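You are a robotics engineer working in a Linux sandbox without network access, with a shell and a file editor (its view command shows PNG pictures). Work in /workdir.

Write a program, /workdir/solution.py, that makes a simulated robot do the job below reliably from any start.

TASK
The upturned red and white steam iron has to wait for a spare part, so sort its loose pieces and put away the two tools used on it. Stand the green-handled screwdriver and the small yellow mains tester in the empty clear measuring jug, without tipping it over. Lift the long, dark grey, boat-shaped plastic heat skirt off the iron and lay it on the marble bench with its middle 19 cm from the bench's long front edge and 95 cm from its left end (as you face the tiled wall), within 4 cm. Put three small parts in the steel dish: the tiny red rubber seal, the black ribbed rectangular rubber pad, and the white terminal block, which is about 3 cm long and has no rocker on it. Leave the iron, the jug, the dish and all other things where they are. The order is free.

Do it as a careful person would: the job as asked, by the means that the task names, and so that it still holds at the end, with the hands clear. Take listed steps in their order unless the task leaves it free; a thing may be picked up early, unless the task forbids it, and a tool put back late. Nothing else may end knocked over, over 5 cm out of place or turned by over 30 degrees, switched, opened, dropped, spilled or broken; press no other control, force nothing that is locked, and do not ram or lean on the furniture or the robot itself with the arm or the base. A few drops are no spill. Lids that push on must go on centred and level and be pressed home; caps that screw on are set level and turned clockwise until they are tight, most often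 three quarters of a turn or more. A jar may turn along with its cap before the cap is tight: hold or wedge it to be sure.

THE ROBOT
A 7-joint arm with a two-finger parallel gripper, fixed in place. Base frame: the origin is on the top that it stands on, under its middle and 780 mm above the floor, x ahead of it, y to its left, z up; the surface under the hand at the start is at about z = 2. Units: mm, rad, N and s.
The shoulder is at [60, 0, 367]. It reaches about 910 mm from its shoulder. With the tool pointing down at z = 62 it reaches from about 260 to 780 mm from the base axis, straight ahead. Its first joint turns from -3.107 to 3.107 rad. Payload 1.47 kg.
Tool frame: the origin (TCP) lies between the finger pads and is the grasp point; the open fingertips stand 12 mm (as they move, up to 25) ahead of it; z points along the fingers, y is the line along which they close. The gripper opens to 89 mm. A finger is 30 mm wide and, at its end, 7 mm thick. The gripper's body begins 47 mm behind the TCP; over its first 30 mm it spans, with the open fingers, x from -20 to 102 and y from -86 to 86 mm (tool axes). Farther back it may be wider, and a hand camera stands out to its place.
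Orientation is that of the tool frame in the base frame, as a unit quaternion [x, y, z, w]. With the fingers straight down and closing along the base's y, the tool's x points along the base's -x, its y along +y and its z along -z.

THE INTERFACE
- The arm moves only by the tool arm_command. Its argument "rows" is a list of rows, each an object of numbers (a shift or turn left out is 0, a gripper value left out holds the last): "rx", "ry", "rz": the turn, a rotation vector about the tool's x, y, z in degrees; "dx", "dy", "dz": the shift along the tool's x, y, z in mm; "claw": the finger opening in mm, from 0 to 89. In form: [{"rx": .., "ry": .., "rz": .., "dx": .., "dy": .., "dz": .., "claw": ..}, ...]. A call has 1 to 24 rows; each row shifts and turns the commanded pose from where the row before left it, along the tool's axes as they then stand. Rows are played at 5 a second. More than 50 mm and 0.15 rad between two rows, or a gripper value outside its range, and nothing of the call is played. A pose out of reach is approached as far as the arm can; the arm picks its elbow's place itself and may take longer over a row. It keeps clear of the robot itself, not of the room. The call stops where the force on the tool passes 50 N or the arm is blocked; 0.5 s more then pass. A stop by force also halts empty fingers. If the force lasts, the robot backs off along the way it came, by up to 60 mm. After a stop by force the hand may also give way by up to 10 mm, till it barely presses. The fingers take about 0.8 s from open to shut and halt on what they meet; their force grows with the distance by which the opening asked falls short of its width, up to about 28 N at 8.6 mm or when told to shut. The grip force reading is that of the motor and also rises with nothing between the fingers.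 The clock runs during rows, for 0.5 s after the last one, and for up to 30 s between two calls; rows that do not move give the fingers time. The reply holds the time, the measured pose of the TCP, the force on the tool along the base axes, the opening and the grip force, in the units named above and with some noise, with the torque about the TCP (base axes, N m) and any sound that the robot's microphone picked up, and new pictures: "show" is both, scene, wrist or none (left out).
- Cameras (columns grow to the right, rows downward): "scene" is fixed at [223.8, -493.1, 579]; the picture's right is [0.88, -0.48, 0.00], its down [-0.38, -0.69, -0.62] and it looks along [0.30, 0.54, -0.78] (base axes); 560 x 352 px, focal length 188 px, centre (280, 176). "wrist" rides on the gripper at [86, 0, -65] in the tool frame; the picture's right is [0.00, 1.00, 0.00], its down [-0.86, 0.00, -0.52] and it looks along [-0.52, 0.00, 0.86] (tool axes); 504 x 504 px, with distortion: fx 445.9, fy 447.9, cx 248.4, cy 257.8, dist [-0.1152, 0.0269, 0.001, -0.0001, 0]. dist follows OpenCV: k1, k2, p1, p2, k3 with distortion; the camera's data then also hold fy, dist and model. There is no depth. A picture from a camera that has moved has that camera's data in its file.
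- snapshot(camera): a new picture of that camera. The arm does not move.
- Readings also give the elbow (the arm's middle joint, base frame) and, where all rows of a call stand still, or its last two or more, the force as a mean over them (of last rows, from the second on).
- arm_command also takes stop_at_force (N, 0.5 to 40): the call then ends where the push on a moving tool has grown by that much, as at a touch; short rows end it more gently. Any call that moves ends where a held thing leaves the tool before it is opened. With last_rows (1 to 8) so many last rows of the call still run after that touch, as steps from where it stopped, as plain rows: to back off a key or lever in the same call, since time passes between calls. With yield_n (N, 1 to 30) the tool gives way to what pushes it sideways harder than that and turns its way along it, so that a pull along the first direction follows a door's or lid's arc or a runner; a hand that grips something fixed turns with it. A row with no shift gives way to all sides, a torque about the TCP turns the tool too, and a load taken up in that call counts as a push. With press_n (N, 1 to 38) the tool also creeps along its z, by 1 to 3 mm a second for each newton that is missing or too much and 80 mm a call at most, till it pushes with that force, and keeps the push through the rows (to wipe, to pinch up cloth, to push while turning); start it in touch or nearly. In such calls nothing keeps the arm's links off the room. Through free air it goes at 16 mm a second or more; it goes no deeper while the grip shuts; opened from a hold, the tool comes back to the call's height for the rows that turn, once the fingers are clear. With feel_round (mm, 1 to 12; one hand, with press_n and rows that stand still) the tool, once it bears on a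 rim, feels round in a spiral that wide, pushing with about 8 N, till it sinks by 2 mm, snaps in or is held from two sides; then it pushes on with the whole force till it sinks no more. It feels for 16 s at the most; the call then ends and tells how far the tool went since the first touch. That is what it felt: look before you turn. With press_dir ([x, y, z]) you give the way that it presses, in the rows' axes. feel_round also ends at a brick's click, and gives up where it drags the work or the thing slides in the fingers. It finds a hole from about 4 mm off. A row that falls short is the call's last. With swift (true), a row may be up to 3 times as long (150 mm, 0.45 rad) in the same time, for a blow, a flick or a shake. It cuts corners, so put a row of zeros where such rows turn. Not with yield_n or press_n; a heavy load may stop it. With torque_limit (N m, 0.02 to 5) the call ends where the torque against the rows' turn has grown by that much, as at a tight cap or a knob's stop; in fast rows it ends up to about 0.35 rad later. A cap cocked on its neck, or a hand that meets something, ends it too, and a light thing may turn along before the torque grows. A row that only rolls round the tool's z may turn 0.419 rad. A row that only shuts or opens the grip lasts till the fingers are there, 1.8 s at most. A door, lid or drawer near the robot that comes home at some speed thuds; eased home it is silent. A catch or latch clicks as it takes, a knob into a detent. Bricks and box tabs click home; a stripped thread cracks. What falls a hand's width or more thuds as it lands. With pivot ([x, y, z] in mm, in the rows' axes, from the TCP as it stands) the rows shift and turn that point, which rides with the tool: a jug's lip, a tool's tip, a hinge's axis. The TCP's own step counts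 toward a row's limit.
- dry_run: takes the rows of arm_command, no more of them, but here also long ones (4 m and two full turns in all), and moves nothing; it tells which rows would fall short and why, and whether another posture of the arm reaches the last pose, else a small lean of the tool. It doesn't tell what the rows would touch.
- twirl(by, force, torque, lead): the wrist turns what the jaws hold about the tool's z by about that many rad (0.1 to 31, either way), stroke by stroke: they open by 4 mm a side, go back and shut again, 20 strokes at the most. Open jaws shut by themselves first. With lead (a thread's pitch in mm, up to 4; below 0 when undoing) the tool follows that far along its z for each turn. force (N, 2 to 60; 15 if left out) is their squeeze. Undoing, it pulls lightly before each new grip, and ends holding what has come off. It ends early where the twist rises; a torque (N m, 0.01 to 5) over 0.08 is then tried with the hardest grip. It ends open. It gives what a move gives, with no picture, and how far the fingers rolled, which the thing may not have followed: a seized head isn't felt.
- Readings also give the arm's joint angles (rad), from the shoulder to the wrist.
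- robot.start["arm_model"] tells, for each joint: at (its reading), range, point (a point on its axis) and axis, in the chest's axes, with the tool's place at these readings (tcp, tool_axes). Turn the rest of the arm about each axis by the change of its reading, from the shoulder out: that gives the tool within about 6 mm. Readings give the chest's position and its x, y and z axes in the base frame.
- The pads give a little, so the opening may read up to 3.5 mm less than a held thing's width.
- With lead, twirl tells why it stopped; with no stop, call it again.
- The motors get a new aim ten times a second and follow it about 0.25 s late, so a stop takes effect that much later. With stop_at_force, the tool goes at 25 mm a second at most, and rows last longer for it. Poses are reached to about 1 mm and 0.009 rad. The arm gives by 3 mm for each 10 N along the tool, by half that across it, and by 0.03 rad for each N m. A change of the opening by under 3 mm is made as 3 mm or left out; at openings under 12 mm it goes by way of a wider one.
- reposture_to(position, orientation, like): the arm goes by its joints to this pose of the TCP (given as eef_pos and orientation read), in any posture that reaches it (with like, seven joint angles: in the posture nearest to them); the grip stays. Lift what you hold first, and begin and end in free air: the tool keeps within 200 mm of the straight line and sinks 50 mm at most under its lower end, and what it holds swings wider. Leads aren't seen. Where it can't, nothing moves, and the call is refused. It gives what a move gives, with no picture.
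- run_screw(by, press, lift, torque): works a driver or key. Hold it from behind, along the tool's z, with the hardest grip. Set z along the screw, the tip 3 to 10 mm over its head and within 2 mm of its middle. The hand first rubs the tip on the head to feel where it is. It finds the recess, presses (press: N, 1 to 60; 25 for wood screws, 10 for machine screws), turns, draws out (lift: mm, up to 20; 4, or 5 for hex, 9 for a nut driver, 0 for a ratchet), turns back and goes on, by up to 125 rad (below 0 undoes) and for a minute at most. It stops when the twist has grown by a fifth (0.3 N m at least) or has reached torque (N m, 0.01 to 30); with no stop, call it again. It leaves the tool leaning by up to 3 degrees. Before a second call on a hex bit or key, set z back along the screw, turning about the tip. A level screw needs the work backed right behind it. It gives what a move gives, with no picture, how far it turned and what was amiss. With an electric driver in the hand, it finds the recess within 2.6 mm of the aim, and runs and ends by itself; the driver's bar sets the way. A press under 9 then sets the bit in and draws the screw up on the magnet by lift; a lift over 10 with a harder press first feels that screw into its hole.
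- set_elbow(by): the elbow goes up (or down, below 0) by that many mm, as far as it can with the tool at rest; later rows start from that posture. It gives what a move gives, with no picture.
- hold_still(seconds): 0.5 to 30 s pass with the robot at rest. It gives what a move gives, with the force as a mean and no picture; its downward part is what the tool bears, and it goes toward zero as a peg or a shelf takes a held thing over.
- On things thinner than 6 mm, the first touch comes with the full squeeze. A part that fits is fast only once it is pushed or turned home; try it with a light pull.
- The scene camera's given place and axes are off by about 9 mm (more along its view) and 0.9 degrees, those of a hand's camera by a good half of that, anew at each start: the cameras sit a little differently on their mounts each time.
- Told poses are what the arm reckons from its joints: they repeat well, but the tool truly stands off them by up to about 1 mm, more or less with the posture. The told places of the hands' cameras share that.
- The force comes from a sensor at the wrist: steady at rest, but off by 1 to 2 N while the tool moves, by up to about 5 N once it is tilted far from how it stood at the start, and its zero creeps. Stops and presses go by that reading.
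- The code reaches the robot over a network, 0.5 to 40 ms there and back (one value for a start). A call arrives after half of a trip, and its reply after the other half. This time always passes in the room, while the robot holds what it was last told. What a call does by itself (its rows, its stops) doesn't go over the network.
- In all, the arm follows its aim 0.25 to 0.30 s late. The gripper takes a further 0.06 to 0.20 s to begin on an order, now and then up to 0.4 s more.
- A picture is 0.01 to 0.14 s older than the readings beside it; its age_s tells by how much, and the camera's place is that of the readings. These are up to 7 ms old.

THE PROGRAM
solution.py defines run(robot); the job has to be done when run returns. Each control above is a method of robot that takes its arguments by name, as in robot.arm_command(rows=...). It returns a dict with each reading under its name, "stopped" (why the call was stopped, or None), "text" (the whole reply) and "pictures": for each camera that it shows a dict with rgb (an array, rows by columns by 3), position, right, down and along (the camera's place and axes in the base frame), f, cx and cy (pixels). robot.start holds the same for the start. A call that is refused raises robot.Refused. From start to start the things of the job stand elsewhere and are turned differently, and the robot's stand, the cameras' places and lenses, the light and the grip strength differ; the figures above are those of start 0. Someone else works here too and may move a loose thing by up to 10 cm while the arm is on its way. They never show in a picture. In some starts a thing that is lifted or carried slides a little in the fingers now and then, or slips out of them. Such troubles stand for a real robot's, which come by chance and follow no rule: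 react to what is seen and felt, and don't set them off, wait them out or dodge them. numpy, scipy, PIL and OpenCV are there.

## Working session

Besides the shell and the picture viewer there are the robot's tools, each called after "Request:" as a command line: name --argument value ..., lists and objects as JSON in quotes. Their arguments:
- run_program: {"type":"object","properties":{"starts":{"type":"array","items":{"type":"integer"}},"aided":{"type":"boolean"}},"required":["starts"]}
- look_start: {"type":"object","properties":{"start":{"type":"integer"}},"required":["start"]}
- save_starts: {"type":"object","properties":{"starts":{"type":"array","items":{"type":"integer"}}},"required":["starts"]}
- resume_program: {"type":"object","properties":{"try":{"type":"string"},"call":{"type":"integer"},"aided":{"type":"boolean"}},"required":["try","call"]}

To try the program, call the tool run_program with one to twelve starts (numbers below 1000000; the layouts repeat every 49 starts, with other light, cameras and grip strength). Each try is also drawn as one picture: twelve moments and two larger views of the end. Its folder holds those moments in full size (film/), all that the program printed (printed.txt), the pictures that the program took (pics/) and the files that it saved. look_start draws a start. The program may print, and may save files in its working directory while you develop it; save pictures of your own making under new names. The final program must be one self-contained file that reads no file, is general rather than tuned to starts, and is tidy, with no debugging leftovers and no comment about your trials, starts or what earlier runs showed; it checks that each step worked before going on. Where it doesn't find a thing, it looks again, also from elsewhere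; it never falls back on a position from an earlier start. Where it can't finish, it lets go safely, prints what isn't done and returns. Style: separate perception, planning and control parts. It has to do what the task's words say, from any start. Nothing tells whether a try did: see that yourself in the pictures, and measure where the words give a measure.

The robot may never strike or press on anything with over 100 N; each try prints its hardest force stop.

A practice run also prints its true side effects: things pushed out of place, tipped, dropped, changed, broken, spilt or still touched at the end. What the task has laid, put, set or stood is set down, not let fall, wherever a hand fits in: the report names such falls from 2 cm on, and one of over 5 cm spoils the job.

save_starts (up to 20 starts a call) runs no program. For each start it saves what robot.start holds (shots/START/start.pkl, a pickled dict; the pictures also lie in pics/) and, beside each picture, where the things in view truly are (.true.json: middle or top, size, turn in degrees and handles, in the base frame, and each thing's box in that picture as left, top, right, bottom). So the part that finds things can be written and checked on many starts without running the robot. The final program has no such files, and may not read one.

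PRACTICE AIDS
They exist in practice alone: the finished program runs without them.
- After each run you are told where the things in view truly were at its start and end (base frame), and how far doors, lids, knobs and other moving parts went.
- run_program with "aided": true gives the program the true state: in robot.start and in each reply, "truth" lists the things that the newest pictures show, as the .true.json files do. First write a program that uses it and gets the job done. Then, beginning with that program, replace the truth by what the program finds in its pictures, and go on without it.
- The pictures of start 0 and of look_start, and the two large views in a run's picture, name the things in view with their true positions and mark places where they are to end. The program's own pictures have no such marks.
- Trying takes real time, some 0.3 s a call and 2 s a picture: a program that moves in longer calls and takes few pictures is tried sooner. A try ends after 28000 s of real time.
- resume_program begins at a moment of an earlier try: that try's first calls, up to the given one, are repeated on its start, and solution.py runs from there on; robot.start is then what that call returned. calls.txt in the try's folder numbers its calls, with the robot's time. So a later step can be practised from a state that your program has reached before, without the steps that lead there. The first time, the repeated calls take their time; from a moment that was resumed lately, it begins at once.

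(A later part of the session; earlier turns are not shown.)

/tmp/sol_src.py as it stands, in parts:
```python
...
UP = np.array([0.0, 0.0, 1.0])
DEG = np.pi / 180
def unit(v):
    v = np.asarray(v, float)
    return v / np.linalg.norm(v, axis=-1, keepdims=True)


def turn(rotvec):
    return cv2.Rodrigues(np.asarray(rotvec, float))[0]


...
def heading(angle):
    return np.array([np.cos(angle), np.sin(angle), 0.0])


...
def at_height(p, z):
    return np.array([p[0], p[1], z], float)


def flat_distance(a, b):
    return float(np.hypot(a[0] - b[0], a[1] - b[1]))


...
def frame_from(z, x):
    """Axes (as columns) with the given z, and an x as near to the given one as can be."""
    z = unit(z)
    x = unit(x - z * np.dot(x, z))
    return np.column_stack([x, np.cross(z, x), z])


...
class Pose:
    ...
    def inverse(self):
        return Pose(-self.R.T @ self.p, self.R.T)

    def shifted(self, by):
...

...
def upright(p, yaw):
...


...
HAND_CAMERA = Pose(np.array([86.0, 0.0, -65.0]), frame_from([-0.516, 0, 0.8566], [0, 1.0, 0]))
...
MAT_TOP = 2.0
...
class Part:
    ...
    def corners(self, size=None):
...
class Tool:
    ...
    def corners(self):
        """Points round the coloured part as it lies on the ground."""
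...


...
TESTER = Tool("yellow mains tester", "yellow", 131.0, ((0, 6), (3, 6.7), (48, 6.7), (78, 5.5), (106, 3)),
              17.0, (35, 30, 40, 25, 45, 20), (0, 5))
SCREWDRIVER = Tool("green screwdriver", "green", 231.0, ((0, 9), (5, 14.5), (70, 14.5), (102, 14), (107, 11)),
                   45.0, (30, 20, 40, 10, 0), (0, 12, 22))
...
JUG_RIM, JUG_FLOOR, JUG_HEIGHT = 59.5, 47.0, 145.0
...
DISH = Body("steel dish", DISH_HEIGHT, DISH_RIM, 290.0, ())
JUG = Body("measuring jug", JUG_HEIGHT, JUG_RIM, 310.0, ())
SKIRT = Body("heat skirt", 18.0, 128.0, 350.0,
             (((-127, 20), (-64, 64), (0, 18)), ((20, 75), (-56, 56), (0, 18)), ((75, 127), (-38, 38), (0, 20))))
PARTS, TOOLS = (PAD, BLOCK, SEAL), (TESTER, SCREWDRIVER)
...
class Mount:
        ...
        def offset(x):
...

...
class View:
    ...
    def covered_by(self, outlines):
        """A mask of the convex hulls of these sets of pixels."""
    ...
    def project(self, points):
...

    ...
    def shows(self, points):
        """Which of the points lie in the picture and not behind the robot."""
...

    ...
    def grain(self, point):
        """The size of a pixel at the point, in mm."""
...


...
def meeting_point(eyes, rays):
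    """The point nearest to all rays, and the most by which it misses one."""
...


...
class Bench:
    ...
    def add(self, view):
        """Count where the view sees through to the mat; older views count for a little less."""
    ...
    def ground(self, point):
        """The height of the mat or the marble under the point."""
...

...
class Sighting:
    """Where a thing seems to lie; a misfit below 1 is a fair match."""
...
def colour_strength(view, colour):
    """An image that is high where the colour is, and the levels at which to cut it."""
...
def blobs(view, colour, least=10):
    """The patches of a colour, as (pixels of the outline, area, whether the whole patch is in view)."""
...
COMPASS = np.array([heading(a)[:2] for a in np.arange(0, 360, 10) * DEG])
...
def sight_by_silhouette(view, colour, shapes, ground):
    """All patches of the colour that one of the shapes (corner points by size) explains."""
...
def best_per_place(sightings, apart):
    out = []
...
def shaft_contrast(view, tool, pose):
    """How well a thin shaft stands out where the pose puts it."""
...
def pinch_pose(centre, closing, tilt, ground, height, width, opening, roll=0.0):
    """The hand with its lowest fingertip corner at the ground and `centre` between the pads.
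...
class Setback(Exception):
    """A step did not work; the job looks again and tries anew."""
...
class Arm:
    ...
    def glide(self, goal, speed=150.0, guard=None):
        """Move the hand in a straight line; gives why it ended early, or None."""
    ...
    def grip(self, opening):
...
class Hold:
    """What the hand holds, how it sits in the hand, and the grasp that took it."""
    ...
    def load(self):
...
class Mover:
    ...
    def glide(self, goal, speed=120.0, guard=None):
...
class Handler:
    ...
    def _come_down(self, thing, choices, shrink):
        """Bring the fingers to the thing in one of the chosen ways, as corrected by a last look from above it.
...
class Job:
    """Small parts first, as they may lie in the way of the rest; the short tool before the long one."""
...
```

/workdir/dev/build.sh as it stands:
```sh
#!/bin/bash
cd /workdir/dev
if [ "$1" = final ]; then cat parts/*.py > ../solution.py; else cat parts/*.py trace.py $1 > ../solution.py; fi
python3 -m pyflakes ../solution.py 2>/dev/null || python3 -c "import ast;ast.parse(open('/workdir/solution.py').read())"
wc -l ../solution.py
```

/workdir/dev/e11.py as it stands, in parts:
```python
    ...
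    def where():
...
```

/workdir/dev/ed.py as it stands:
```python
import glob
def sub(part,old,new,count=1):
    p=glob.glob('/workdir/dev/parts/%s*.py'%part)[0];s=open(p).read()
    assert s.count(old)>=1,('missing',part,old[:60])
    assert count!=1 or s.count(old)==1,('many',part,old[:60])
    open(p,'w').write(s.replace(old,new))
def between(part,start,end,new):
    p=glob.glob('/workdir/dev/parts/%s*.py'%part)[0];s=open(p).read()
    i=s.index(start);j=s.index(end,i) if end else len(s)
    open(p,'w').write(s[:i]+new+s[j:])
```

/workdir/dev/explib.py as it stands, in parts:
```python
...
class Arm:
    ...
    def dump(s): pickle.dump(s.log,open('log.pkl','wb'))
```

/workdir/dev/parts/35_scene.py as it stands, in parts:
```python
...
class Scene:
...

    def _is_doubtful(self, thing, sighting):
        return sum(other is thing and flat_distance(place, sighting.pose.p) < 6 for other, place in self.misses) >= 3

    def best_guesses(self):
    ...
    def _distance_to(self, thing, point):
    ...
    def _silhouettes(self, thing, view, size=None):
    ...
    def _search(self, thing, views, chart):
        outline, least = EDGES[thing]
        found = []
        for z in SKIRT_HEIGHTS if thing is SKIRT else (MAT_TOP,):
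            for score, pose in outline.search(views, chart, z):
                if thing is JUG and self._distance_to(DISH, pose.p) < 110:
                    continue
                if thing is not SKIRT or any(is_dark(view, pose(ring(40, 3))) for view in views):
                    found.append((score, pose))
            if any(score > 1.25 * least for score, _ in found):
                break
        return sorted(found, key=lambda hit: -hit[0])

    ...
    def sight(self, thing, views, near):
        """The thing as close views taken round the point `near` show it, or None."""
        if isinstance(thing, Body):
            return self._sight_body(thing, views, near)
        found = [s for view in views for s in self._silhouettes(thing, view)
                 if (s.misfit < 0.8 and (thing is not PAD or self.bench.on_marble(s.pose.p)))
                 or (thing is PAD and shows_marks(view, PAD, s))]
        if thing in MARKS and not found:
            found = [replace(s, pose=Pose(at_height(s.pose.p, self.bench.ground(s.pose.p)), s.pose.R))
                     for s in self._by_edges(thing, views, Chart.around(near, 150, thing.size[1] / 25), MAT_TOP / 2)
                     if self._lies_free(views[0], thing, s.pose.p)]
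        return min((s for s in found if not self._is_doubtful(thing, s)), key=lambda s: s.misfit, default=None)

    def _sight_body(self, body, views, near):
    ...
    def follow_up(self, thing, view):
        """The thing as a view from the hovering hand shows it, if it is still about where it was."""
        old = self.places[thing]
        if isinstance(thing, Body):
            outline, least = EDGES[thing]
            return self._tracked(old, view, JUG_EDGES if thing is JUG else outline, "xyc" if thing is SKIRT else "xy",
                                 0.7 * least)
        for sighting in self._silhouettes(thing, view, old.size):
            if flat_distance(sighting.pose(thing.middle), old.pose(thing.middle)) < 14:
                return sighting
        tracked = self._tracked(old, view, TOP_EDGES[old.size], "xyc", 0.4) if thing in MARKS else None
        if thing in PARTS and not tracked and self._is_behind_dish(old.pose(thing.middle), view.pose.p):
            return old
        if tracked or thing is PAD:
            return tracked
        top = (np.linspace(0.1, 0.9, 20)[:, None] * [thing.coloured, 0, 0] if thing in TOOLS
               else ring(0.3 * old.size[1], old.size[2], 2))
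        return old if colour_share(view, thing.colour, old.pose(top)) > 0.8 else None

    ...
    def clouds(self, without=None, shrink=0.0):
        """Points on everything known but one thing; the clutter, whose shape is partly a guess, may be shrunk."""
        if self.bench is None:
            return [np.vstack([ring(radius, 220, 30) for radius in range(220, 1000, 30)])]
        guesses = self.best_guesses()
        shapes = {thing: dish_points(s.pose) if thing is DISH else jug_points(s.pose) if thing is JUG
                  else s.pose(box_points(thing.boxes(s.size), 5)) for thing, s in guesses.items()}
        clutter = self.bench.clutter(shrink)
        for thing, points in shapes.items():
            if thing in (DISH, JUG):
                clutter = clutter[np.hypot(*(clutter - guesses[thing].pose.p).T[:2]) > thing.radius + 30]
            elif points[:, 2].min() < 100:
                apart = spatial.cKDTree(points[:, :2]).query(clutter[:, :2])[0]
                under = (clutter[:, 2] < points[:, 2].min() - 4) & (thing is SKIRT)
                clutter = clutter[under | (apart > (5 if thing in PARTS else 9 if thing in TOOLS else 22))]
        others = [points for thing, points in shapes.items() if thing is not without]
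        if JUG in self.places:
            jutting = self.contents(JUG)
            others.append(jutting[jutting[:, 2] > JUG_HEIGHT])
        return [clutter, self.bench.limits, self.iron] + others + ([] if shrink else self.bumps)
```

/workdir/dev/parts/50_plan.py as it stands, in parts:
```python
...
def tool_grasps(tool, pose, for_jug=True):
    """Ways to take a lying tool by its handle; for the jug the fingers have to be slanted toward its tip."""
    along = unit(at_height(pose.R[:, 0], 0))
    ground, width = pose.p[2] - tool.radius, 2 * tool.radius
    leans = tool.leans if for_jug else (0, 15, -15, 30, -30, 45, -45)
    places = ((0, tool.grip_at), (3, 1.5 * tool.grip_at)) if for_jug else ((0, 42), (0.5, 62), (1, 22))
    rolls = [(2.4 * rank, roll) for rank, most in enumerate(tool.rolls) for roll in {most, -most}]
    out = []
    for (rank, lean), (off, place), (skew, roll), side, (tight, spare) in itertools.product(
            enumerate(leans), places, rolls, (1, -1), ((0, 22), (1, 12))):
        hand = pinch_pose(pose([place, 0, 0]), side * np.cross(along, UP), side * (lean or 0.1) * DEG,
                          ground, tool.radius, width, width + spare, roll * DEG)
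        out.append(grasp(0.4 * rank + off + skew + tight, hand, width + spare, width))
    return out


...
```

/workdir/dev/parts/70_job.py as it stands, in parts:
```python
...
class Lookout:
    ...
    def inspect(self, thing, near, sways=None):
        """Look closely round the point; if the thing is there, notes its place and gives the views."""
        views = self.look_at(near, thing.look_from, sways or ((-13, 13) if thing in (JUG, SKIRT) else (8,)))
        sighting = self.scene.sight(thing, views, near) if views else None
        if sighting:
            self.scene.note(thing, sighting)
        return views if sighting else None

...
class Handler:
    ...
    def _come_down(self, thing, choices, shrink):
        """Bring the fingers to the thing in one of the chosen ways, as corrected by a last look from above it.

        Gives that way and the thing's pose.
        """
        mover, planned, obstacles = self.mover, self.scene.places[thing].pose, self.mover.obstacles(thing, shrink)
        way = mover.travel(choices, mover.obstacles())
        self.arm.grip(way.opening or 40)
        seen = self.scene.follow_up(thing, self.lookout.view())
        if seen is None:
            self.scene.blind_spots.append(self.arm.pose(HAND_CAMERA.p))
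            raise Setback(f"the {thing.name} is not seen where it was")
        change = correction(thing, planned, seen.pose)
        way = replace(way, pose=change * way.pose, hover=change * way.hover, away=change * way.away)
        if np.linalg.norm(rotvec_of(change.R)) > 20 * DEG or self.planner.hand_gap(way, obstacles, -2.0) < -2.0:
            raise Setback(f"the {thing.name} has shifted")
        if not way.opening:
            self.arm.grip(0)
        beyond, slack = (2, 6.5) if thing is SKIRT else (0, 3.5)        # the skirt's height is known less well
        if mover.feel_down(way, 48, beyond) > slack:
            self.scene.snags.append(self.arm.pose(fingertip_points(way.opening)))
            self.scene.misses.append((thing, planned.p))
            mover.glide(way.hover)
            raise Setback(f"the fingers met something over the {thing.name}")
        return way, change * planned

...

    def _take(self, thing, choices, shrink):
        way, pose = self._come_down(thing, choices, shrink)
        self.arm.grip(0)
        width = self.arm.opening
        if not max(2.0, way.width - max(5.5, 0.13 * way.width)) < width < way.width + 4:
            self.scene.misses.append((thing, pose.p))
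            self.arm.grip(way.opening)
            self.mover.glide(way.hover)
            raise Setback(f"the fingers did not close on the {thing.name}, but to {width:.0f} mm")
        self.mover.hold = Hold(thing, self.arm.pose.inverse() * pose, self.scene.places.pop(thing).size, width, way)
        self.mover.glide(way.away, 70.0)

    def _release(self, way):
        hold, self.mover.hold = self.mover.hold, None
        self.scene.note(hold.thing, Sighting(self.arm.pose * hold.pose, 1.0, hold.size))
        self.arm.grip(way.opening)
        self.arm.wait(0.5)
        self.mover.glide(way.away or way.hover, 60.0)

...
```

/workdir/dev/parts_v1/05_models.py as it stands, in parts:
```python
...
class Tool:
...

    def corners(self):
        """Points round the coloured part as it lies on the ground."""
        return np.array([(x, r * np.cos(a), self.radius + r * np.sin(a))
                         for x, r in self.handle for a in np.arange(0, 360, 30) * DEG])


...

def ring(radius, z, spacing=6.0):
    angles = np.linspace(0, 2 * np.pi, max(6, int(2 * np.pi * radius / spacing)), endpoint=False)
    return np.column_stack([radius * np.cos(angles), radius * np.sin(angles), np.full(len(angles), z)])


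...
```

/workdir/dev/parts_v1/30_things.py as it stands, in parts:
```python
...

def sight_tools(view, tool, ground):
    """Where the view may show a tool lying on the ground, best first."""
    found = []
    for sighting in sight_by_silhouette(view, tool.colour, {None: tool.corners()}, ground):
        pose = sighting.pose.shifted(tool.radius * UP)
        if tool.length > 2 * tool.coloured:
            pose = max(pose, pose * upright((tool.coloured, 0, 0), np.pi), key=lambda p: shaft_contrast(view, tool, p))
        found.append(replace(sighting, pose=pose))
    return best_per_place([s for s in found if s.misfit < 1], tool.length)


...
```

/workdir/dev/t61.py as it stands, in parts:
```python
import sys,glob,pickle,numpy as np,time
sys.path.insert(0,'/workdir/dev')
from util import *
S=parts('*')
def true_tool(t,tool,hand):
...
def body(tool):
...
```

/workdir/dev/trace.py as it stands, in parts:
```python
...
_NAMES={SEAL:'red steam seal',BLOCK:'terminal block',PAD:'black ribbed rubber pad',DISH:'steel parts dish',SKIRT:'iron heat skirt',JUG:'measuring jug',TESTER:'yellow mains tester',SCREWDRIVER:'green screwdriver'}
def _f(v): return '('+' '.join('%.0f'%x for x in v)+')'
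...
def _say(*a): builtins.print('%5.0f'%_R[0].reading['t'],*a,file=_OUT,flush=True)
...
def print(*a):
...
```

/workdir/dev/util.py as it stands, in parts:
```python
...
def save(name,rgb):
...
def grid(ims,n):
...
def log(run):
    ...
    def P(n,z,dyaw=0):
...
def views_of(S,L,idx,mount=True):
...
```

```bash
cd /workdir/dev; cat > /tmp/p4.py <<'EOF'
import sys; sys.path.insert(0,'/workdir/dev')
from ed import *
sub('05','''    def corners(self):
        """Points round the coloured part as it lies on the ground."""
        return np.array([(x, r * np.cos(a), self.radius + r * np.sin(a))
                         for x, r in self.handle for a in np.arange(0, 360, 30) * DEG])
''','''    def skin(self, spacing=np.inf):
        """Rings of points round the coloured part."""
        places, radii = np.transpose(self.handle)
        return np.array([(x, *np.interp(x, places, radii) * heading(a)[:2])
                         for x in np.union1d(places, np.arange(0, self.coloured, spacing))
                         for a in np.arange(0, 360, 30) * DEG])
''')
sub('30','''{None: tool.corners()}''','''{None: tool.skin() + tool.radius * UP}''')
sub('30','''    found = []
    for sighting in sight_by_silhouette(view, tool.colour, {None: tool.skin() + tool.radius * UP}, ground):
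        pose = sighting.pose.shifted(tool.radius * UP)
        if tool.length > 2 * tool.coloured:
            pose = max(pose, pose * upright((tool.coloured, 0, 0), np.pi), key=lambda p: shaft_contrast(view, tool, p))
        found.append(replace(sighting, pose=pose))
    return best_per_place([s for s in found if s.misfit < 1], tool.length)
''','''    found = [replace(s, pose=tip_ahead([view], tool, s.pose.shifted(tool.radius * UP)))
             for s in sight_by_silhouette(view, tool.colour, {None: tool.skin() + tool.radius * UP}, ground)]
    return best_per_place([s for s in found if s.misfit < 1], tool.length)


def fit_tool_in_space(views, outlines, tool, middle):
    """Place a tool round the middle so that it casts the outlines in the views; gives a Sighting."""
    skin, reaches = tool.skin(), [(outline @ COMPASS.T).max(0) for outline in outlines]

    def pose(x):
        R = turn(UP * x[3]) @ turn([0, x[4], 0])
        return Pose(middle + x[:3] - R[:, 0] * tool.coloured / 2, R)

    def miss(x):
        points = pose(x)(skin)
        return np.concatenate([((view.project(points) @ COMPASS.T).max(0) - reach) * view.grain(middle)
                               for view, reach in zip(views, reaches)])

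    seeds = [np.array([0, 0, 0, yaw, dip]) * DEG for yaw in range(0, 360, 20) for dip in range(-60, 61, 30)]
    fit = min((optimize.least_squares(miss, seed, x_scale=[1, 1, 1, DEG, DEG], max_nfev=20)
               for seed in sorted(seeds, key=lambda x: np.abs(miss(x)).sum())[:4]), key=lambda fit: fit.cost)
    return Sighting(tip_ahead(views, tool, pose(fit.x)), float(np.sqrt(np.mean(fit.fun ** 2))) / 2)


def sight_tool_in_space(views, tool):
    """Where two views may show a tool at any height and slant, best first."""
    patches = [[(outline, area, view.rays([outline.mean(0)])[0]) for outline, area, whole
                in blobs(view, tool.colour, least=250) if whole] for view in views]
    found = []
    for pair in itertools.product(*patches):
        outlines, areas, rays = zip(*pair)
        middle, miss = meeting_point([view.pose.p for view in views], rays)
        shares = [area * view.grain(middle) ** 2 / (2 * tool.radius * tool.coloured) for area, view in zip(areas, views)]
        if miss < 6 and -5 < middle[2] < 200 and 0.2 < min(shares) and max(shares) < 1.3:
            found.append(fit_tool_in_space(views, outlines, tool, middle))
    return best_per_place([s for s in found if s.misfit < 1], tool.length)


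def seat_in_hand(view, tool, held):
    """How a tool that was thought to sit so in the hand truly does: its pose, and how far it has slid along itself."""
    strength, levels = colour_strength(view, tool.colour)
    votes, skin = np.where(strength > levels[1], 1, -1), tool.skin(8)
    hand, pads = view.told * HAND_CAMERA.inverse(), upright(15 * UP, 0)

    def seat(slide, swing):
        return pads * Pose(-pads.p, np.eye(3)).turned([0, swing * DEG, 0]) * held * upright((slide, 0, 0), 0)

    def fit(offset):
        covered = votes[view.covered_by([view.project(hand(seat(*offset)(skin)))])].sum()
        return covered * (1 - abs(offset[0]) / 600 - abs(offset[1]) / 200)

    slide, swing = max(itertools.product(range(-80, 81, 5), range(-32, 33, 4)), key=fit)
    return seat(slide, swing), slide, swing
''')
sub('30','''def sight_tools(view, tool, ground):''','''def tip_ahead(views, tool, pose):
    """Of the two ways round that a long tool's handle may lie, the one where its shaft shows."""
    if tool.length < 2 * tool.coloured:
        return pose
    return max(pose, pose * upright((tool.coloured, 0, 0), np.pi),
               key=lambda p: sum(shaft_contrast(view, tool, p) for view in views))


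def sight_tools(view, tool, ground):''')
sub('30','''        return pads * Pose(-pads.p, np.eye(3)).turned([0, swing * DEG, 0]) * held * upright((slide, 0, 0), 0)''',
'''        return Pose(pads, turn([0, swing * DEG, 0])) * held.shifted(slide * held.R[:, 0] - pads)''')
sub('30','upright(15 * UP, 0)','15 * UP')
EOF
python3 /tmp/p4.py; cat > t63.py <<'EOF'
from t61 import *
rng=np.random.default_rng(0);res={}
for d in sorted(glob.glob('/workdir/runs/0[3-4]*_start*')):
    try: L=pickle.load(open(d+'/log.pkl','rb'))
    except Exception: continue
    for i,e in enumerate(L['log']):
        h=e.get('held')
        tool={t.name:t for t in S.TOOLS}.get(h)
        if tool and h in e['truth']:
            hand=S.Pose(*e['hand']);v=views_of(S,L,[i])[0];P=hand.inverse()*true_tool(e['truth'][h],tool,hand)
            side='tipcam' if P.R[0,0]>0 else 'endcam'
            t0=time.time();_,s,w=S.seat_in_hand(v,tool,P);t0=time.time()-t0
            off=rng.choice([-50,-30,30,50])
            _,s2,w2=S.seat_in_hand(v,tool,P.shifted(-off*P.R[:,0]+P.R[:,2]*rng.choice([-2,2])+P.R[:,1]*rng.choice([-1,1])))
            res.setdefault((h,side),[]).append((s,w,int(s2-off),w2,d[14:],i))
print(t0)
for k,r in res.items():
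    a=np.array([x[:4] for x in r]);print(k,len(r));print(np.percentile(a,[0,5,50,95,100],axis=0).T)
    print([x for x in r if abs(x[0])>10 or abs(x[1])>8 or abs(x[2])>20][:8])
EOF
python3 t63.py
```

```text
0.12697148323059082
('yellow mains tester', 'tipcam') 108
[[  0.    0.    5.    5.    5. ]
 [ -4.   -2.6   0.    0.    0. ]
 [-10.    0.    5.    5.    5. ]
 [ -8.   -4.    0.    0.   16. ]]
[]
('green screwdriver', 'endcam') 106
[[-15. -10.  -5.   0.   0.]
 [-16.  -8.   0.   0.   4.]
 [-15. -10.  -5.   0.   0.]
 [-16.  -8.   0.   4.   8.]]
[(-10, -12, -10, -12, '038_start502', 24), (-10, -16, -15, -12, '038_start506', 24), (-10, -12, -10, -16, '042_start1015', 32), (-15, 0, -10, -4, '042_start1017', 34)]
('green screwdriver', 'tipcam') 12
[[-5. -5. -5.  0.  0.]
 [-4. -4.  0.  0.  0.]
 [-5. -5. -5.  0.  0.]
 [ 0.  0.  0.  0.  0.]]
[]
```

```bash
cd /workdir/dev; cat > t64.py <<'EOF'
from t61 import *
ims=[]
for run,i in (('038_start502',24),('038_start506',24),('042_start1015',32),('042_start1017',34),('042_start1015',33),('042_start1014',32)):
    L=log(run);e=L['log'][i];v=views_of(S,L,[i])[0];tool=S.SCREWDRIVER;hand=S.Pose(*e['hand']);P=true_tool(e['truth'][tool.name],tool,hand)
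    H=hand.inverse()*P;Q,s,w=S.seat_in_hand(v,tool,H)
    t=e['truth'][tool.name]
    print(run,i,hand.inverse()(t['centre']).round(),t['tilt'],'axis',np.degrees(np.arctan2(H.R[0,0],H.R[2,0])).round(),'tilt of it',np.degrees(np.arccos(P.R[2,0])).round(),s,w,e['mount'].round(1),'fit centre',Q([115.5,0,0]).round())
    st,lv=S.colour_strength(v,tool.colour);im=v.rgb.copy()
    for m,c in ((st>lv[1],(255,0,0)),(v.covered_by([v.project(P(body(tool)))]),(255,255,0)),(v.covered_by([v.project((hand*Q)(body(tool)))]),(0,200,255))):
        cv2.drawContours(im,cv2.findContours(m.astype(np.uint8),cv2.RETR_LIST,1)[0],-1,c,1)
    ims.append(im[150:,80:420])
save('m.png',grid(ims,3))
EOF
python3 t64.py; awk '$1>=140 && $1<=250' ../runs/042_start1015/trace.txt | cut -c1-170
```

```text
038_start502 24 [-56.   1.  60.] 164 axis -52.0 tilt of it 170.0 -10 -12 [-1.1  0.3  0.9  1.2  0.8 -0.2] fit centre [-55.   1.  43.]
038_start506 24 [-57.   1.  62.] 165 axis -51.0 tilt of it 172.0 -10 -16 [-0.9  0.9 -0.1  1.  -1.7  0.3] fit centre [-58.   1.  41.]
042_start1015 32 [-57.  -0.  66.] 164 axis -48.0 tilt of it 162.0 -10 -12 [ 0.   0.5  1.9  0.   0.8 -0.1] fit centre [-58.  -0.  48.]
042_start1017 34 [-65.  -0.  54.] 164 axis -58.0 tilt of it 164.0 -15 0 [ 1.3 -0.6 -2.9  0.8 -0.7  0.9] fit centre [-52.  -0.  46.]
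042_start1015 33 [-82.  -7. 190.] 149 axis -16.0 tilt of it 155.0 -5 0 [ 0.   0.5  1.9  0.   0.8 -0.1] fit centre [-81.  -7. 185.]
042_start1014 32 [-61.  -1.  51.] 154 axis -60.0 tilt of it 155.0 -5 0 [-0.7 -0.8 -0.1 -1.  -0.9 -1.2] fit centre [-57.  -1.  49.]
  140 sight yellow #23 x1: (725 -71 9) -91° m0.43 ERR (-0 -0) 
  140   grasps 0 (0, 4.0, 0.3) 
  140   grasps 7 (0, 0.5, 0.7) 
  151   follow #24: (725 -72 9) -91° m0.40 ERR (-0 -1) 
  156   down p(725 -19 31) z(-1 -57 -82) x(-1 -82 57) c4.7 q(12 65 2 58 -38 71 121) short 0.7 
  159   holds w 12.8 [7s]
  162 sight measuring jug #25 x1: (892 -74 2) 9° m0.32 ERR (-1 1) 
  180   down p(895 -86 127) z(57 -33 -75) x(-65 38 -66) c3.9 q(-5 61 5 45 -34 41 -134) short 0.1 
  193 sight measuring jug #28 x2: (893 -75 2) 1° m0.38 ERR (-0 -0) 
  193   in jug #28 yellow: tilt 14 {'centre': [908.0, -93.0, 70.0], 'tilt': 167} 
  196 sight green #29 x1: (442 70 16) 0° m0.34 ERR (-1 -0) 
  196   grasps 8 (0, 4.0, 0.3) [6s]
  208   follow #30: (442 68 16) -0° m0.30 ERR (-1 -2) 
  213   down p(364 69 30) z(50 -0 -87) x(-87 1 -50) c5.5 q(8 -1 6 166 -154 16 -13) short -0.4 
  216   holds w 29.2 [6s]
  223 sight measuring jug #31 x1: (893 -76 2) 1° m0.40 ERR (-0 -1) 
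  239   down p(864 -27 193) z(85 1 -52) x(49 33 81) c2.5 q(-8 41 7 85 -1 -4 -23) short 5.5 
  249 sight measuring jug #34 x2: (893 -75 2) 1° m0.53 ERR (0 -0) 
  249   in jug #34 green: tilt 26 {'centre': [867.0, -67.0, 105.0], 'tilt': 149} 
```

View /workdir/view/m.png

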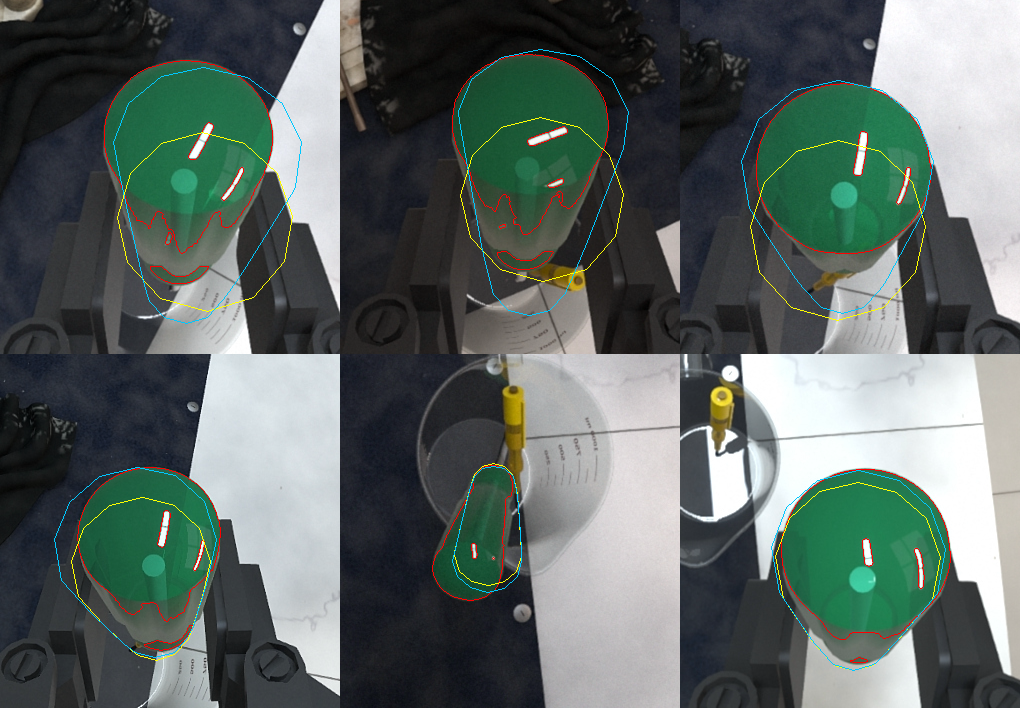

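```bash
cd /workdir/dev; cat > /tmp/p5.py <<'EOF'
import sys; sys.path.insert(0,'/workdir/dev')
from ed import *
between('30','def seat_in_hand','# ======================================================================================\n# Perception: things known by their edges','''def slide_in_hand(view, tool, pose):
    """How far along its own length a tool between the fingers lies from the pose."""
    strength, levels = colour_strength(view, tool.colour)
    votes, skin = np.where(strength > levels[1], 1, -1), tool.skin(8)
    shifts = itertools.product(range(-80, 81, 4), (-2, 0, 2), (-3, 0, 3))
    return max(shifts, key=lambda shift: votes[view.covered_by([view.project(pose(skin + shift))])].sum())[0]


''')
EOF
python3 /tmp/p5.py; cat > t65.py <<'EOF'
from t61 import *
res=[];tt=[]
for d in sorted(glob.glob('/workdir/runs/04[12]*_start*')+glob.glob('/workdir/runs/03[89]*_start*')):
    try: L=pickle.load(open(d+'/log.pkl','rb'))
    except Exception: continue
    E=L['log'];seen=set()
    for i in range(1,len(E)):
        a,b=E[i-1],E[i]
        if a['held'] or b['held'] or ('survey',) in b['ctx']: continue
        pa,pb=np.array(a['pic']['position']),np.array(b['pic']['position'])
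        ang=np.degrees(np.arccos(np.clip(np.dot(a['pic']['along'],b['pic']['along']),-1,1)))
        if not(100<np.linalg.norm(pa-pb)<260 and 20<ang<45 and a['ctx']==b['ctx'] and a['ctx']): continue
        key=tuple((pb/30).round())+(len(b['truth']),)
        if key in seen: continue
        seen.add(key)
        V=views_of(S,L,[i-1,i])
        for tool in S.TOOLS:
            t0=time.time();f=S.sight_tool_in_space(V,tool);tt.append(time.time()-t0)
            t=b['truth'].get(tool.name)
            for s in f:
                c=s.pose([tool.length/2,0,0]);tilt=np.degrees(np.arccos(s.pose.R[2,0]))
                res.append((d[14:],i,tool.colour,round(s.misfit,2),c.round(),(c-t['centre']).round() if t else None,round(tilt),t and t['tilt']))
            if t and not f and tool.name in a['truth']: res.append((d[14:],i,tool.colour,'none',t['centre'],t['tilt']))
print(np.percentile(tt,[50,90,100]))
pickle.dump(res,open('/tmp/t65.pkl','wb'))
for col in('green','yellow'):
  for name,sel in (('flat',lambda t:abs(t-90)<8),('other',lambda t:abs(t-90)>=8)):
    r=[x for x in res if x[2]==col and x[3]!='none' and x[7] and sel(x[7])]
    n=[x for x in res if x[2]==col and x[3]=='none' and sel(x[5])]
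    print(col,name,len(r),'none',len(n))
    if r: print('  misfit',np.percentile([x[3] for x in r],[50,95,100]),'err',np.percentile([np.linalg.norm(x[5]) for x in r],[50,90,100]),'zerr',np.percentile([x[5][2] for x in r],[0,50,100]),'tilt err',np.percentile([x[6]-x[7] for x in r],[0,10,50,90,100]))
print([x for x in res if x[3]!='none' and x[5] is None][:10])
for x in res:
    if x[0][-4:] in('1020','1012') and x[2]=='green': print(x)
EOF
python3 t65.py
```

```text
[0.00910473 0.33502045 0.67323327]
green flat 1 none 42
  misfit [0.39 0.39 0.39] err [1. 1. 1.] zerr [-0. -0. -0.] tilt err [1. 1. 1. 1. 1.]
green other 16 none 32
  misfit [0.26 0.31 0.34] err [2.44948974 3.74165739 3.74165739] zerr [-3. -1.  2.] tilt err [-1. -1.  0.  1.  1.]
yellow flat 1 none 22
  misfit [0.48 0.48 0.48] err [4.24264069 4.24264069 4.24264069] zerr [-4. -4. -4.] tilt err [8. 8. 8. 8. 8.]
yellow other 21 none 47
  misfit [0.69 0.95 0.99] err [ 5.09901951  9.53939201 11.35781669] zerr [-7. -2. 11.] tilt err [-3. -2. -1.  3.  3.]
[]
('042_start1012', 12, 'green', 'none', [363.0, 89.0, 17.0], 90)
('042_start1012', 45, 'green', 'none', [453.0, -10.0, 46.0], 87)
('042_start1012', 48, 'green', 'none', [453.0, -10.0, 46.0], 87)
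('042_start1012', 60, 'green', 'none', [453.0, -10.0, 46.0], 87)
('042_start1012', 62, 'green', 'none', [453.0, -10.0, 46.0], 87)
('042_start1012', 63, 'green', 'none', [453.0, -10.0, 46.0], 87)
('042_start1012', 65, 'green', 0.39, array([452., -10.,  46.]), array([-1., -0., -0.]), 88, 87)
('042_start1012', 74, 'green', 'none', [453.0, -9.0, 46.0], 87)
('042_start1020', 12, 'green', 'none', [363.0, 90.0, 17.0], 90)
('042_start1020', 30, 'green', 'none', [363.0, 90.0, 17.0], 90)
('042_start1020', 38, 'green', 'none', [538.0, -402.0, 107.0], 31)
('042_start1020', 39, 'green', 0.18, array([ 536., -401.,  106.]), array([-2.,  1., -1.]), 31, 31)
('042_start1020', 42, 'green', 0.16, array([ 537., -399.,  109.]), array([-1.,  3.,  2.]), 31, 31)
('042_start1020', 47, 'green', 0.23, array([ 537., -401.,  107.]), array([-1.,  1., -0.]), 30, 31)
('042_start1020', 106, 'green', 'none', [538.0, -402.0, 107.0], 31)
('042_start1020', 109, 'green', 'none', [538.0, -402.0, 107.0], 31)
('042_start1020', 117, 'green', 'none', [538.0, -402.0, 107.0], 31)
('042_start1020', 118, 'green', 0.21, array([ 537., -401.,  106.]), array([-1.,  1., -1.]), 31, 31)
('042_start1020', 137, 'green', 0.34, array([ 537., -401.,  105.]), array([-1.,  1., -2.]), 32, 31)
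```

```bash
cd /workdir/dev; cat > /tmp/p6.py <<'EOF'
import sys; sys.path.insert(0,'/workdir/dev')
from ed import *
sub('05','''    def skin(self, spacing=np.inf):''','''    def is_raised(self, pose):
        """Whether it rests on something other than the bench."""
        return pose([(0, 0, 0), (self.coloured, 0, 0)])[:, 2].max() > MAT_TOP + self.radius + 9

    def skin(self, spacing=np.inf):''')
sub('30','''        R = turn(UP * x[3]) @ turn([0, x[4], 0])
        return Pose(middle + x[:3] - R[:, 0] * tool.coloured / 2, R)
''','''        along = np.cos(x[4]) * heading(x[3]) + np.sin(x[4]) * UP
        return Pose(middle + x[:3] - along * tool.coloured / 2, frame_from(UP - along[2] * along, along))
''')
sub('30','''for yaw in range(0, 360, 20) for dip in range(-60, 61, 30)]''','''for yaw in range(0, 360, 20) for rise in range(-60, 61, 30)]''')
sub('30','''[0, 0, 0, yaw, dip]''','''[0, 0, 0, yaw, rise]''')
sub('30','''        shares = [area * view.grain(middle) ** 2 / (2 * tool.radius * tool.coloured) for area, view in zip(areas, views)]
''','''        shares = np.multiply(areas, [view.grain(middle) ** 2 for view in views]) / (2 * tool.radius * tool.coloured)
''')
sub('35','''    def _is_doubtful(self, thing, sighting):
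        return sum(other is thing and flat_distance(place, sighting.pose.p) < 6 for other, place in self.misses) >= 3
''','''    def misses_at(self, thing, point):
        return sum(other is thing and flat_distance(place, point) < 6 for other, place in self.misses)
''')
sub('35','''        return min((s for s in found if not self._is_doubtful(thing, s)), key=lambda s: s.misfit, default=None)
''','''        if thing in TOOLS and len(views) == 2:
            found = [s for s in sight_tool_in_space(views, thing)
                     if thing.is_raised(s.pose) and not self._is_footed_in_jug(thing, s.pose)] or found
        return min((s for s in found if self.misses_at(thing, s.pose.p) < 3), key=lambda s: s.misfit, default=None)

    def _is_footed_in_jug(self, tool, pose):
        foot = min(pose([(0, 0, 0), (tool.length, 0, 0)]), key=lambda end: end[2])
        return self._distance_to(JUG, foot) < JUG_RIM
''')
sub('35','''        for sighting in self._silhouettes(thing, view, old.size):
''','''        for sighting in [] if is_raised(thing, old.pose) else self._silhouettes(thing, view, old.size):
''')
sub('35','''if thing.is_raised(s.pose)''','''if is_raised(thing, s.pose)''')
sub('05','''    def is_raised(self, pose):
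        """Whether it rests on something other than the bench."""
        return pose([(0, 0, 0), (self.coloured, 0, 0)])[:, 2].max() > MAT_TOP + self.radius + 9

''','')
sub('05','''def ring(radius, z, spacing=6.0):''','''def is_raised(thing, pose):
    """Whether it is a tool that rests on something other than the bench."""
    return thing in TOOLS and pose([(0, 0, 0), (thing.coloured, 0, 0)])[:, 2].max() > MAT_TOP + thing.radius + 9


def ring(radius, z, spacing=6.0):''')
sub('35','''                clutter = clutter[under | (apart > (5 if thing in PARTS else 9 if thing in TOOLS else 22))]
''','''                own = 45 if is_raised(thing, guesses[thing].pose) else 5 if thing in PARTS else 9 if thing in TOOLS else 22
                clutter = clutter[under | (apart > own)]
''')
sub('35','''            elif points[:, 2].min() < 100:
''','''            elif points[:, 2].min() < 100:
''')
sub('50','''    along = unit(at_height(pose.R[:, 0], 0))
    ground, width = pose.p[2] - tool.radius, 2 * tool.radius
''','''    width = 2 * tool.radius
''')
sub('50','''        hand = pinch_pose(pose([place, 0, 0]), side * np.cross(along, UP), side * (lean or 0.1) * DEG,
                          ground, tool.radius, width, width + spare, roll * DEG)
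''','''        hand = pose * pinch_pose(np.array([place, 0, 0]), np.array([0, -side, 0]), side * (lean or 0.1) * DEG,
                                 -tool.radius, tool.radius, width, width + spare, roll * DEG)
''')
sub('70','''sways or ((-13, 13) if thing in (JUG, SKIRT) else (8,)))''','''sways or ((8,) if thing in PARTS + (DISH,) else (-13, 13)))''')
sub('70','''        beyond, slack = (2, 6.5) if thing is SKIRT else (0, 3.5)        # the skirt's height is known less well
''','''        on_bench = thing is not SKIRT and not is_raised(thing, planned)     # else its height is known less well
        beyond, slack = (0, 3.5) if on_bench else (2, 6.5)
''')
between('70','''    def _take(self, thing, choices, shrink):''','''    def _release''','''    def _fault_of_grip(self, hold):
        """What is wrong with a grip just taken, or None. A tool that lies where it lay before has not shifted."""
        thing, pose, planned = hold.thing, self.arm.pose * hold.pose, hold.taken_by.width
        if not max(2.0, planned - max(5.5, 0.13 * planned)) < hold.width < planned + 4:
            return f"the fingers did not close on the {thing.name}, but to {hold.width:.0f} mm"
        if thing in TOOLS and not self.scene.misses_at(thing, pose.p):
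            if abs(slide_in_hand(self.lookout.view(), thing, pose)) > 20:
                return f"the {thing.name} has shifted between the fingers"
        return None

    def _take(self, thing, choices, shrink):
        way, pose = self._come_down(thing, choices, shrink)
        self.arm.grip(0)
        held, size = self.arm.pose.inverse() * pose, self.scene.places[thing].size
        self.mover.hold = Hold(thing, held, size, self.arm.opening, way)
        fault = self._fault_of_grip(self.mover.hold)
        if fault:
            self.mover.hold = None
            self.scene.misses.append((thing, pose.p))
            self.arm.grip(way.opening)
            self.mover.glide(way.hover)
            raise Setback(fault)
        del self.scene.places[thing]
        self.mover.glide(way.away, 70.0)

''')
EOF
python3 /tmp/p6.py; cat parts/*.py | awk 'length>120'; grep -n "own = 45" -B12 -A6 parts/35_scene.py
```

```text
                own = 45 if is_raised(thing, guesses[thing].pose) else 5 if thing in PARTS else 9 if thing in TOOLS else 22
280-        if self.bench is None:
281-            return [np.vstack([ring(radius, 220, 30) for radius in range(220, 1000, 30)])]
282-        guesses = self.best_guesses()
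283-        shapes = {thing: dish_points(s.pose) if thing is DISH else jug_points(s.pose) if thing is JUG
284-                  else s.pose(box_points(thing.boxes(s.size), 5)) for thing, s in guesses.items()}
285-        clutter = self.bench.clutter(shrink)
286-        for thing, points in shapes.items():
287-            if thing in (DISH, JUG):
288-                clutter = clutter[np.hypot(*(clutter - guesses[thing].pose.p).T[:2]) > thing.radius + 30]
289-            elif points[:, 2].min() < 100:
290-                apart = spatial.cKDTree(points[:, :2]).query(clutter[:, :2])[0]
291-                under = (clutter[:, 2] < points[:, 2].min() - 4) & (thing is SKIRT)
292:                own = 45 if is_raised(thing, guesses[thing].pose) else 5 if thing in PARTS else 9 if thing in TOOLS else 22
293-                clutter = clutter[under | (apart > own)]
294-        others = [points for thing, points in shapes.items() if thing is not without]
295-        if JUG in self.places:
296-            jutting = self.contents(JUG)
297-            others.append(jutting[jutting[:, 2] > JUG_HEIGHT])
298-        return [clutter, self.bench.limits, self.iron] + others + ([] if shrink else self.bumps)
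```

```bash
cd /workdir/dev; cat > /tmp/p7.py <<'EOF'
import sys; sys.path.insert(0,'/workdir/dev')
from ed import *
sub('35','''                own = 45 if is_raised(thing, guesses[thing].pose) else 5 if thing in PARTS else 9 if thing in TOOLS else 22
                clutter = clutter[under | (apart > own)]
''','''                halo = 5 if thing in PARTS else 9 if thing in TOOLS else 22
                clutter = clutter[under | (apart > (45 if is_raised(thing, guesses[thing].pose) else halo))]
''')
sub('70','''        """What is wrong with a grip just taken, or None. A tool that lies where it lay before has not shifted."""''',
'''        """What is wrong with a grip just taken, or None. A tool found again at the same place has not shifted."""''')
EOF
python3 /tmp/p7.py; cat >> trace.py <<'EOF'
_sih=slide_in_hand
def slide_in_hand(v,tool,pose):
    r=_sih(v,tool,pose);t=_T.get(_NAMES[tool])
    _say('  slide #%d %s'%(len(_LOG)-1,tool.colour),r,'true',t and '%.0f'%((np.array(t['centre'])-pose([tool.length/2,0,0]))@pose.R[:,0]))
    return r
_sts=sight_tool_in_space
def sight_tool_in_space(views,tool):
    r=_sts(views,tool);t=_T.get(_NAMES[tool])
    _say('  space',tool.colour,*['%s tilt %.0f m%.2f ends %s raised %s'%(_f(s.pose([tool.length/2,0,0])),np.arccos(s.pose.R[2,0])/DEG,s.misfit,_f(s.pose([(0,0,0),(tool.coloured,0,0)])[:,2]),is_raised(tool,s.pose)) for s in r],'true',t and (t['centre'],t['tilt']))
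    return r
EOF
cat > e17.py <<'EOF'
Job.THINGS=TOOLS
_ji=Job.__init__
def _init(self,robot):
    _ji(self,robot);self.scene.lost_at[TESTER]=np.array([579.,-331,10]);self.scene.lost_at[SCREWDRIVER]=np.array(LOST,float)
Job.__init__=_init
LOST=(470,0,10)
EOF
./build.sh e17.py; awk '$2>=317 && $2<=330' ../runs/042_start1012/calls.txt;  awk '$2>=259 && $2<=272' ../runs/042_start1020/calls.txt
```

```text
2487 ../solution.py
212 317.1 s arm_command
213 318.4 s arm_command
214 320.2 s reposture_to
215 321.4 s hold_still
216 323.3 s reposture_to
217 324.7 s reposture_to
218 326.2 s reposture_to
219 327.6 s reposture_to
220 329.2 s arm_command
221 329.2 s snapshot
179 259.0 s arm_command
180 259.9 s arm_command
181 261.0 s hold_still
182 262.7 s arm_command
183 264.4 s reposture_to
184 265.7 s reposture_to
185 267.0 s arm_command
186 267.1 s snapshot
187 268.4 s reposture_to
188 269.7 s reposture_to
189 269.7 s snapshot
190 271.2 s reposture_to
```

Request:
resume_program --try "042_start1012" --call 221 --aided true

```text
start 1012: the program ran to its end; ended at 650 s after 248 calls; force stops 0; side effects: none; picture: runs/045_start1012/film.png
truly, at the start (base frame, mm): green screwdriver middle [363.0, 89.0, 17.0], turned 45.0 degrees; measuring jug middle [579.0, -331.0, 75.0], turned -45.0 degrees; yellow mains tester middle [463.0, -209.0, 9.0], turned -45.0 degrees; iron heat skirt middle [648.0, 175.0, 161.0], turned 102.0 degrees; bench front strip top [323.0, -313.0, 0.0], turned -45.0 degrees; red steam seal middle [500.0, -9.0, 6.0], turned 107.0 degrees; steel parts dish middle [382.0, -57.0, 23.0], turned -45.0 degrees; black ribbed rubber pad middle [186.0, -264.0, 6.0], turned 172.0 degrees; terminal block middle [569.0, -152.0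, 8.0], turned -61.0 degrees
truly, at the end (base frame, mm): green screwdriver middle [582.0, -316.0, 106.0], turned 162.0 degrees; measuring jug middle [579.0, -331.0, 75.0], turned -45.0 degrees; yellow mains tester middle [568.0, -353.0, 70.0], turned 180.0 degrees; iron heat skirt middle [648.0, 175.0, 161.0], turned 102.0 degrees; bench front strip top [323.0, -313.0, 0.0], turned -45.0 degrees; steel parts dish middle [381.0, -58.0, 23.0], turned -42.0 degrees; black ribbed rubber pad middle [402.0, -60.0, 22.0], turned -90.0 degrees; terminal block middle [357.0, -56.0, 22.0], turned 2.0 degrees; black rag middle [778.0, -247.0, 19.0], its own corners [[652.0, -140.0, 5.0], [821.0, -417.0, 5.0], [905.0, -331.0, 5.0], [750.0, -73.0, 29.0]], 56% lying open; iron soleplate middle [599.0, -16.0, 35.0], turned -168.0 degrees; small screw middle [780.0, -106.0, 29.0], turned -95.0 degrees
truly, parts that move: steel terminal screw turns from 0 (shut) to 1080 (open) degrees: 0 at the start, 0 to 0 on the way, 0 at the end; large fibre router back antenna turns from 18 (shut) to 95 (open) degrees: 17.7 at the start, 17.7 to 17.7 on the way, 17.7 at the end; round modem antenna turns from 85 (shut) to 95 (open) degrees: 85.1 at the start, 85.1 to 85.1 on the way, 85.1 at the end; bit case lid turns from 0 (shut) to 165 (open) degrees: -0 at the start, -0 to -0 on the way, -0 at the end; large fibre router front antenna turns from 4 (shut) to 95 (open) degrees: 4.4 at the start, 4.4 to 4.4 on the way, 4.4 at the end; pliers handle turns from 0 (shut) to 32 (open) degrees: 0 at the start, 0 to 0 on the way, 0 at the end; skirt's neutral contact slides from 0 (shut) to 2 (open) mm: -0 at the start, -0 to -0 on the way, -0 at the end; skirt's live contact slides from 0 (shut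) to 2 (open) mm: -0 at the start, -0 to -0 on the way, -0 at the end
420 the fingers met something over the green screwdriver | 441 the fingers met something over the green screwdriver | 456 the fingers met something over the green screwdriver | 541 the green screwdriver was not found | 569 there is no clear way to go | 650 All is put away. cpu 46
```

```bash
cd /workdir; grep -v leads runs/045_start1012/trace.txt | cut -c1-200 | tail -42; cd dev; sed -i 's/^LOST=.*/LOST=(566,-355,10)/' e17.py; ./build.sh e17.py
```

```text
  462 sight green #27 x2: None 
  468 sight measuring jug #29 x2: (579 -331 2) -42° m0.38 ERR (-0 0) 
  468   in jug #29 green: False {'centre': [453.0, -10.0, 46.0], 'tilt': 87} 
  477   in jug #32 green: False {'centre': [453.0, -10.0, 46.0], 'tilt': 87} 
  477   in jug #32 green: False {'centre': [453.0, -10.0, 46.0], 'tilt': 87} 
  477   in jug #32 green: False {'centre': [453.0, -10.0, 46.0], 'tilt': 87} 
  486   space green (452 -9 46) tilt 88 m0.36 ends (41 46) raised True true ([453.0, -10.0, 46.0], 87)
  486 sight green #34 x2: None 
  501   space green (452 -10 47) tilt 86 m0.34 ends (39 46) raised True true ([453.0, -10.0, 46.0], 87)
  501 sight green #38 x2: None 
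  532 survey done, mat (28 257) edge (-85 -85 0) -45.0 mount [-0.3  1.2 -0.1 -0.4 -0.5 -0.2] [4s]
  541   space green (452 -9 47) tilt 86 m0.39 ends (40 47) raised True true ([453.0, -10.0, 46.0], 87)
  541 sight green #51 x2: None 
  541 >> the green screwdriver was not found
  548 sight measuring jug #53 x2: (578 -331 2) -42° m0.37 ERR (-1 0) 
  548   in jug #53 yellow: tilt 14 {'centre': [568.0, -353.0, 70.0], 'tilt': 165} 
  553   space green (452 -9 47) tilt 86 m0.35 ends (40 46) raised True true ([453.0, -10.0, 46.0], 87)
  553 sight green #55 x2: (452 -9 47) -110° m0.35 ERR (-1 1) 
  553   grasps 0 (0, 4.0, 0.3) 
  553   grasps 0 (0, 0.5, 0.7) 
  561   follow #56: (452 -9 47) -110° m0.35 ERR (-1 1) 
  566   down p(474 77 63) z(48 54 -70) x(-0 -79 -61) c15.3 q(-7 10 -2 154 106 39 -9) short -1.7 
  567   slide #57 green 0 true -1
  569 >> there is no clear way to go
  576   down p(474 77 63) z(48 54 -70) x(-0 -79 -61) c15.3 q(-7 10 -2 154 106 39 -9) short -1.0 
  588   space green (451 -8 52) tilt 83 m0.36 ends (37 51) raised True true ([453.0, -9.0, 46.0], 87)
  588 sight green #59 x2: (451 -8 52) -109° m0.36 ERR (-2 1) 
  588   grasps 0 (0, 4.0, 0.3) 
  588   grasps 2 (0, 0.5, 0.7) 
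  596   follow #60: (451 -8 52) -109° m0.36 ERR (-2 1) 
  601   down p(462 49 66) z(3 -78 -62) x(-45 -56 69) c17.4 q(-1 44 42 114 -63 90 -166) short -2.2 
  602   slide #61 green -4 true 0
  604   holds w 31.5 
  615 sight measuring jug #62 x1: (578 -332 2) -45° m0.27 ERR (-1 -1) 
  632   down p(585 -302 174) z(59 0 -81) x(-80 -18 -58) c1.9 q(-25 9 -9 115 42 31 104) short 2.8 
  644 sight measuring jug #65 x2: (579 -331 2) -42° m0.52 ERR (-0 0) 
  644   in jug #65 green: tilt 28 {'centre': [582.0, -316.0, 106.0], 'tilt': 149} 
  650 sight measuring jug #67 x2: (578 -331 2) -42° m0.52 ERR (-1 0) 
  650   in jug #67 green: tilt 28 {'centre': [582.0, -316.0, 106.0], 'tilt': 149} 
  650   in jug #67 yellow: tilt 14 {'centre': [568.0, -353.0, 70.0], 'tilt': 165} 
  650 >> All is put away.
  650 cpu 46 mount [-0.3  1.2 -0.1 -0.4 -0.5 -0.2]
2487 ../solution.py
```

Request:
resume_program --try "042_start1020" --call 189 --aided true

```text
start 1020: the program ran to its end; ended at 386 s after 93 calls; force stops 0; side effects: none; picture: runs/046_start1020/film.png
truly, at the start (base frame, mm): green screwdriver middle [363.0, 90.0, 17.0], turned 45.0 degrees; measuring jug middle [579.0, -331.0, 75.0], turned -45.0 degrees; yellow mains tester middle [463.0, -209.0, 9.0], turned -45.0 degrees; iron heat skirt middle [648.0, 175.0, 161.0], turned 102.0 degrees; bench front strip top [323.0, -313.0, 0.0], turned -45.0 degrees; red steam seal middle [528.0, -196.0, 6.0], turned 106.0 degrees; steel parts dish middle [382.0, -56.0, 23.0], turned -45.0 degrees; black ribbed rubber pad middle [478.0, -502.0, 6.0], turned -163.0 degrees; terminal block middle [559.0, -92.0, 8.0], turned -132.0 degrees
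truly, at the end (base frame, mm): green screwdriver middle [565.0, -307.0, 107.0], turned -110.0 degrees; measuring jug middle [579.0, -331.0, 75.0], turned -45.0 degrees; yellow mains tester middle [599.0, -305.0, 70.0], turned -60.0 degrees; iron heat skirt middle [648.0, 175.0, 161.0], turned 102.0 degrees; bench front strip top [323.0, -313.0, 0.0], turned -45.0 degrees; steel parts dish middle [382.0, -56.0, 23.0], turned -45.0 degrees; black ribbed rubber pad middle [402.0, -55.0, 22.0], turned -90.0 degrees; terminal block middle [366.0, -70.0, 22.0], turned -180.0 degrees; black rag middle [778.0, -246.0, 19.0], its own corners [[652.0, -140.0, 5.0], [821.0, -416.0, 5.0], [905.0, -331.0, 5.0], [750.0, -72.0, 29.0]], 56% lying open; iron soleplate middle [599.0, -15.0, 35.0], turned -168.0 degrees
truly, parts that move: brass terminal screw turns from 0 (shut) to 1080 (open) degrees: 360 at the start, 360 to 360 on the way, 360 at the end; steel terminal screw turns from 0 (shut) to 1080 (open) degrees: 0 at the start, 0 to 0 on the way, 0 at the end; bit case lid turns from 0 (shut) to 165 (open) degrees: -0 at the start, -0 to -0 on the way, -0 at the end; pliers handle turns from 0 (shut) to 32 (open) degrees: 0 at the start, 0 to 0 on the way, 0 at the end; large fibre router back antenna turns from 18 (shut) to 95 (open) degrees: 17.7 at the start, 17.7 to 17.7 on the way, 17.7 at the end; round modem antenna turns from 85 (shut) to 95 (open) degrees: 85.1 at the start, 85.1 to 85.1 on the way, 85.1 at the end; skirt's neutral contact slides from 0 (shut) to 2 (open) mm: -0 at the start, -0 to -0 on the way, -0 at the end; skirt's live contact slides from 0 (shut) to 2 (open) mm: -0 at the start, -0 to -0 on the way, -0 at the end
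386 All is put away. cpu 18
```

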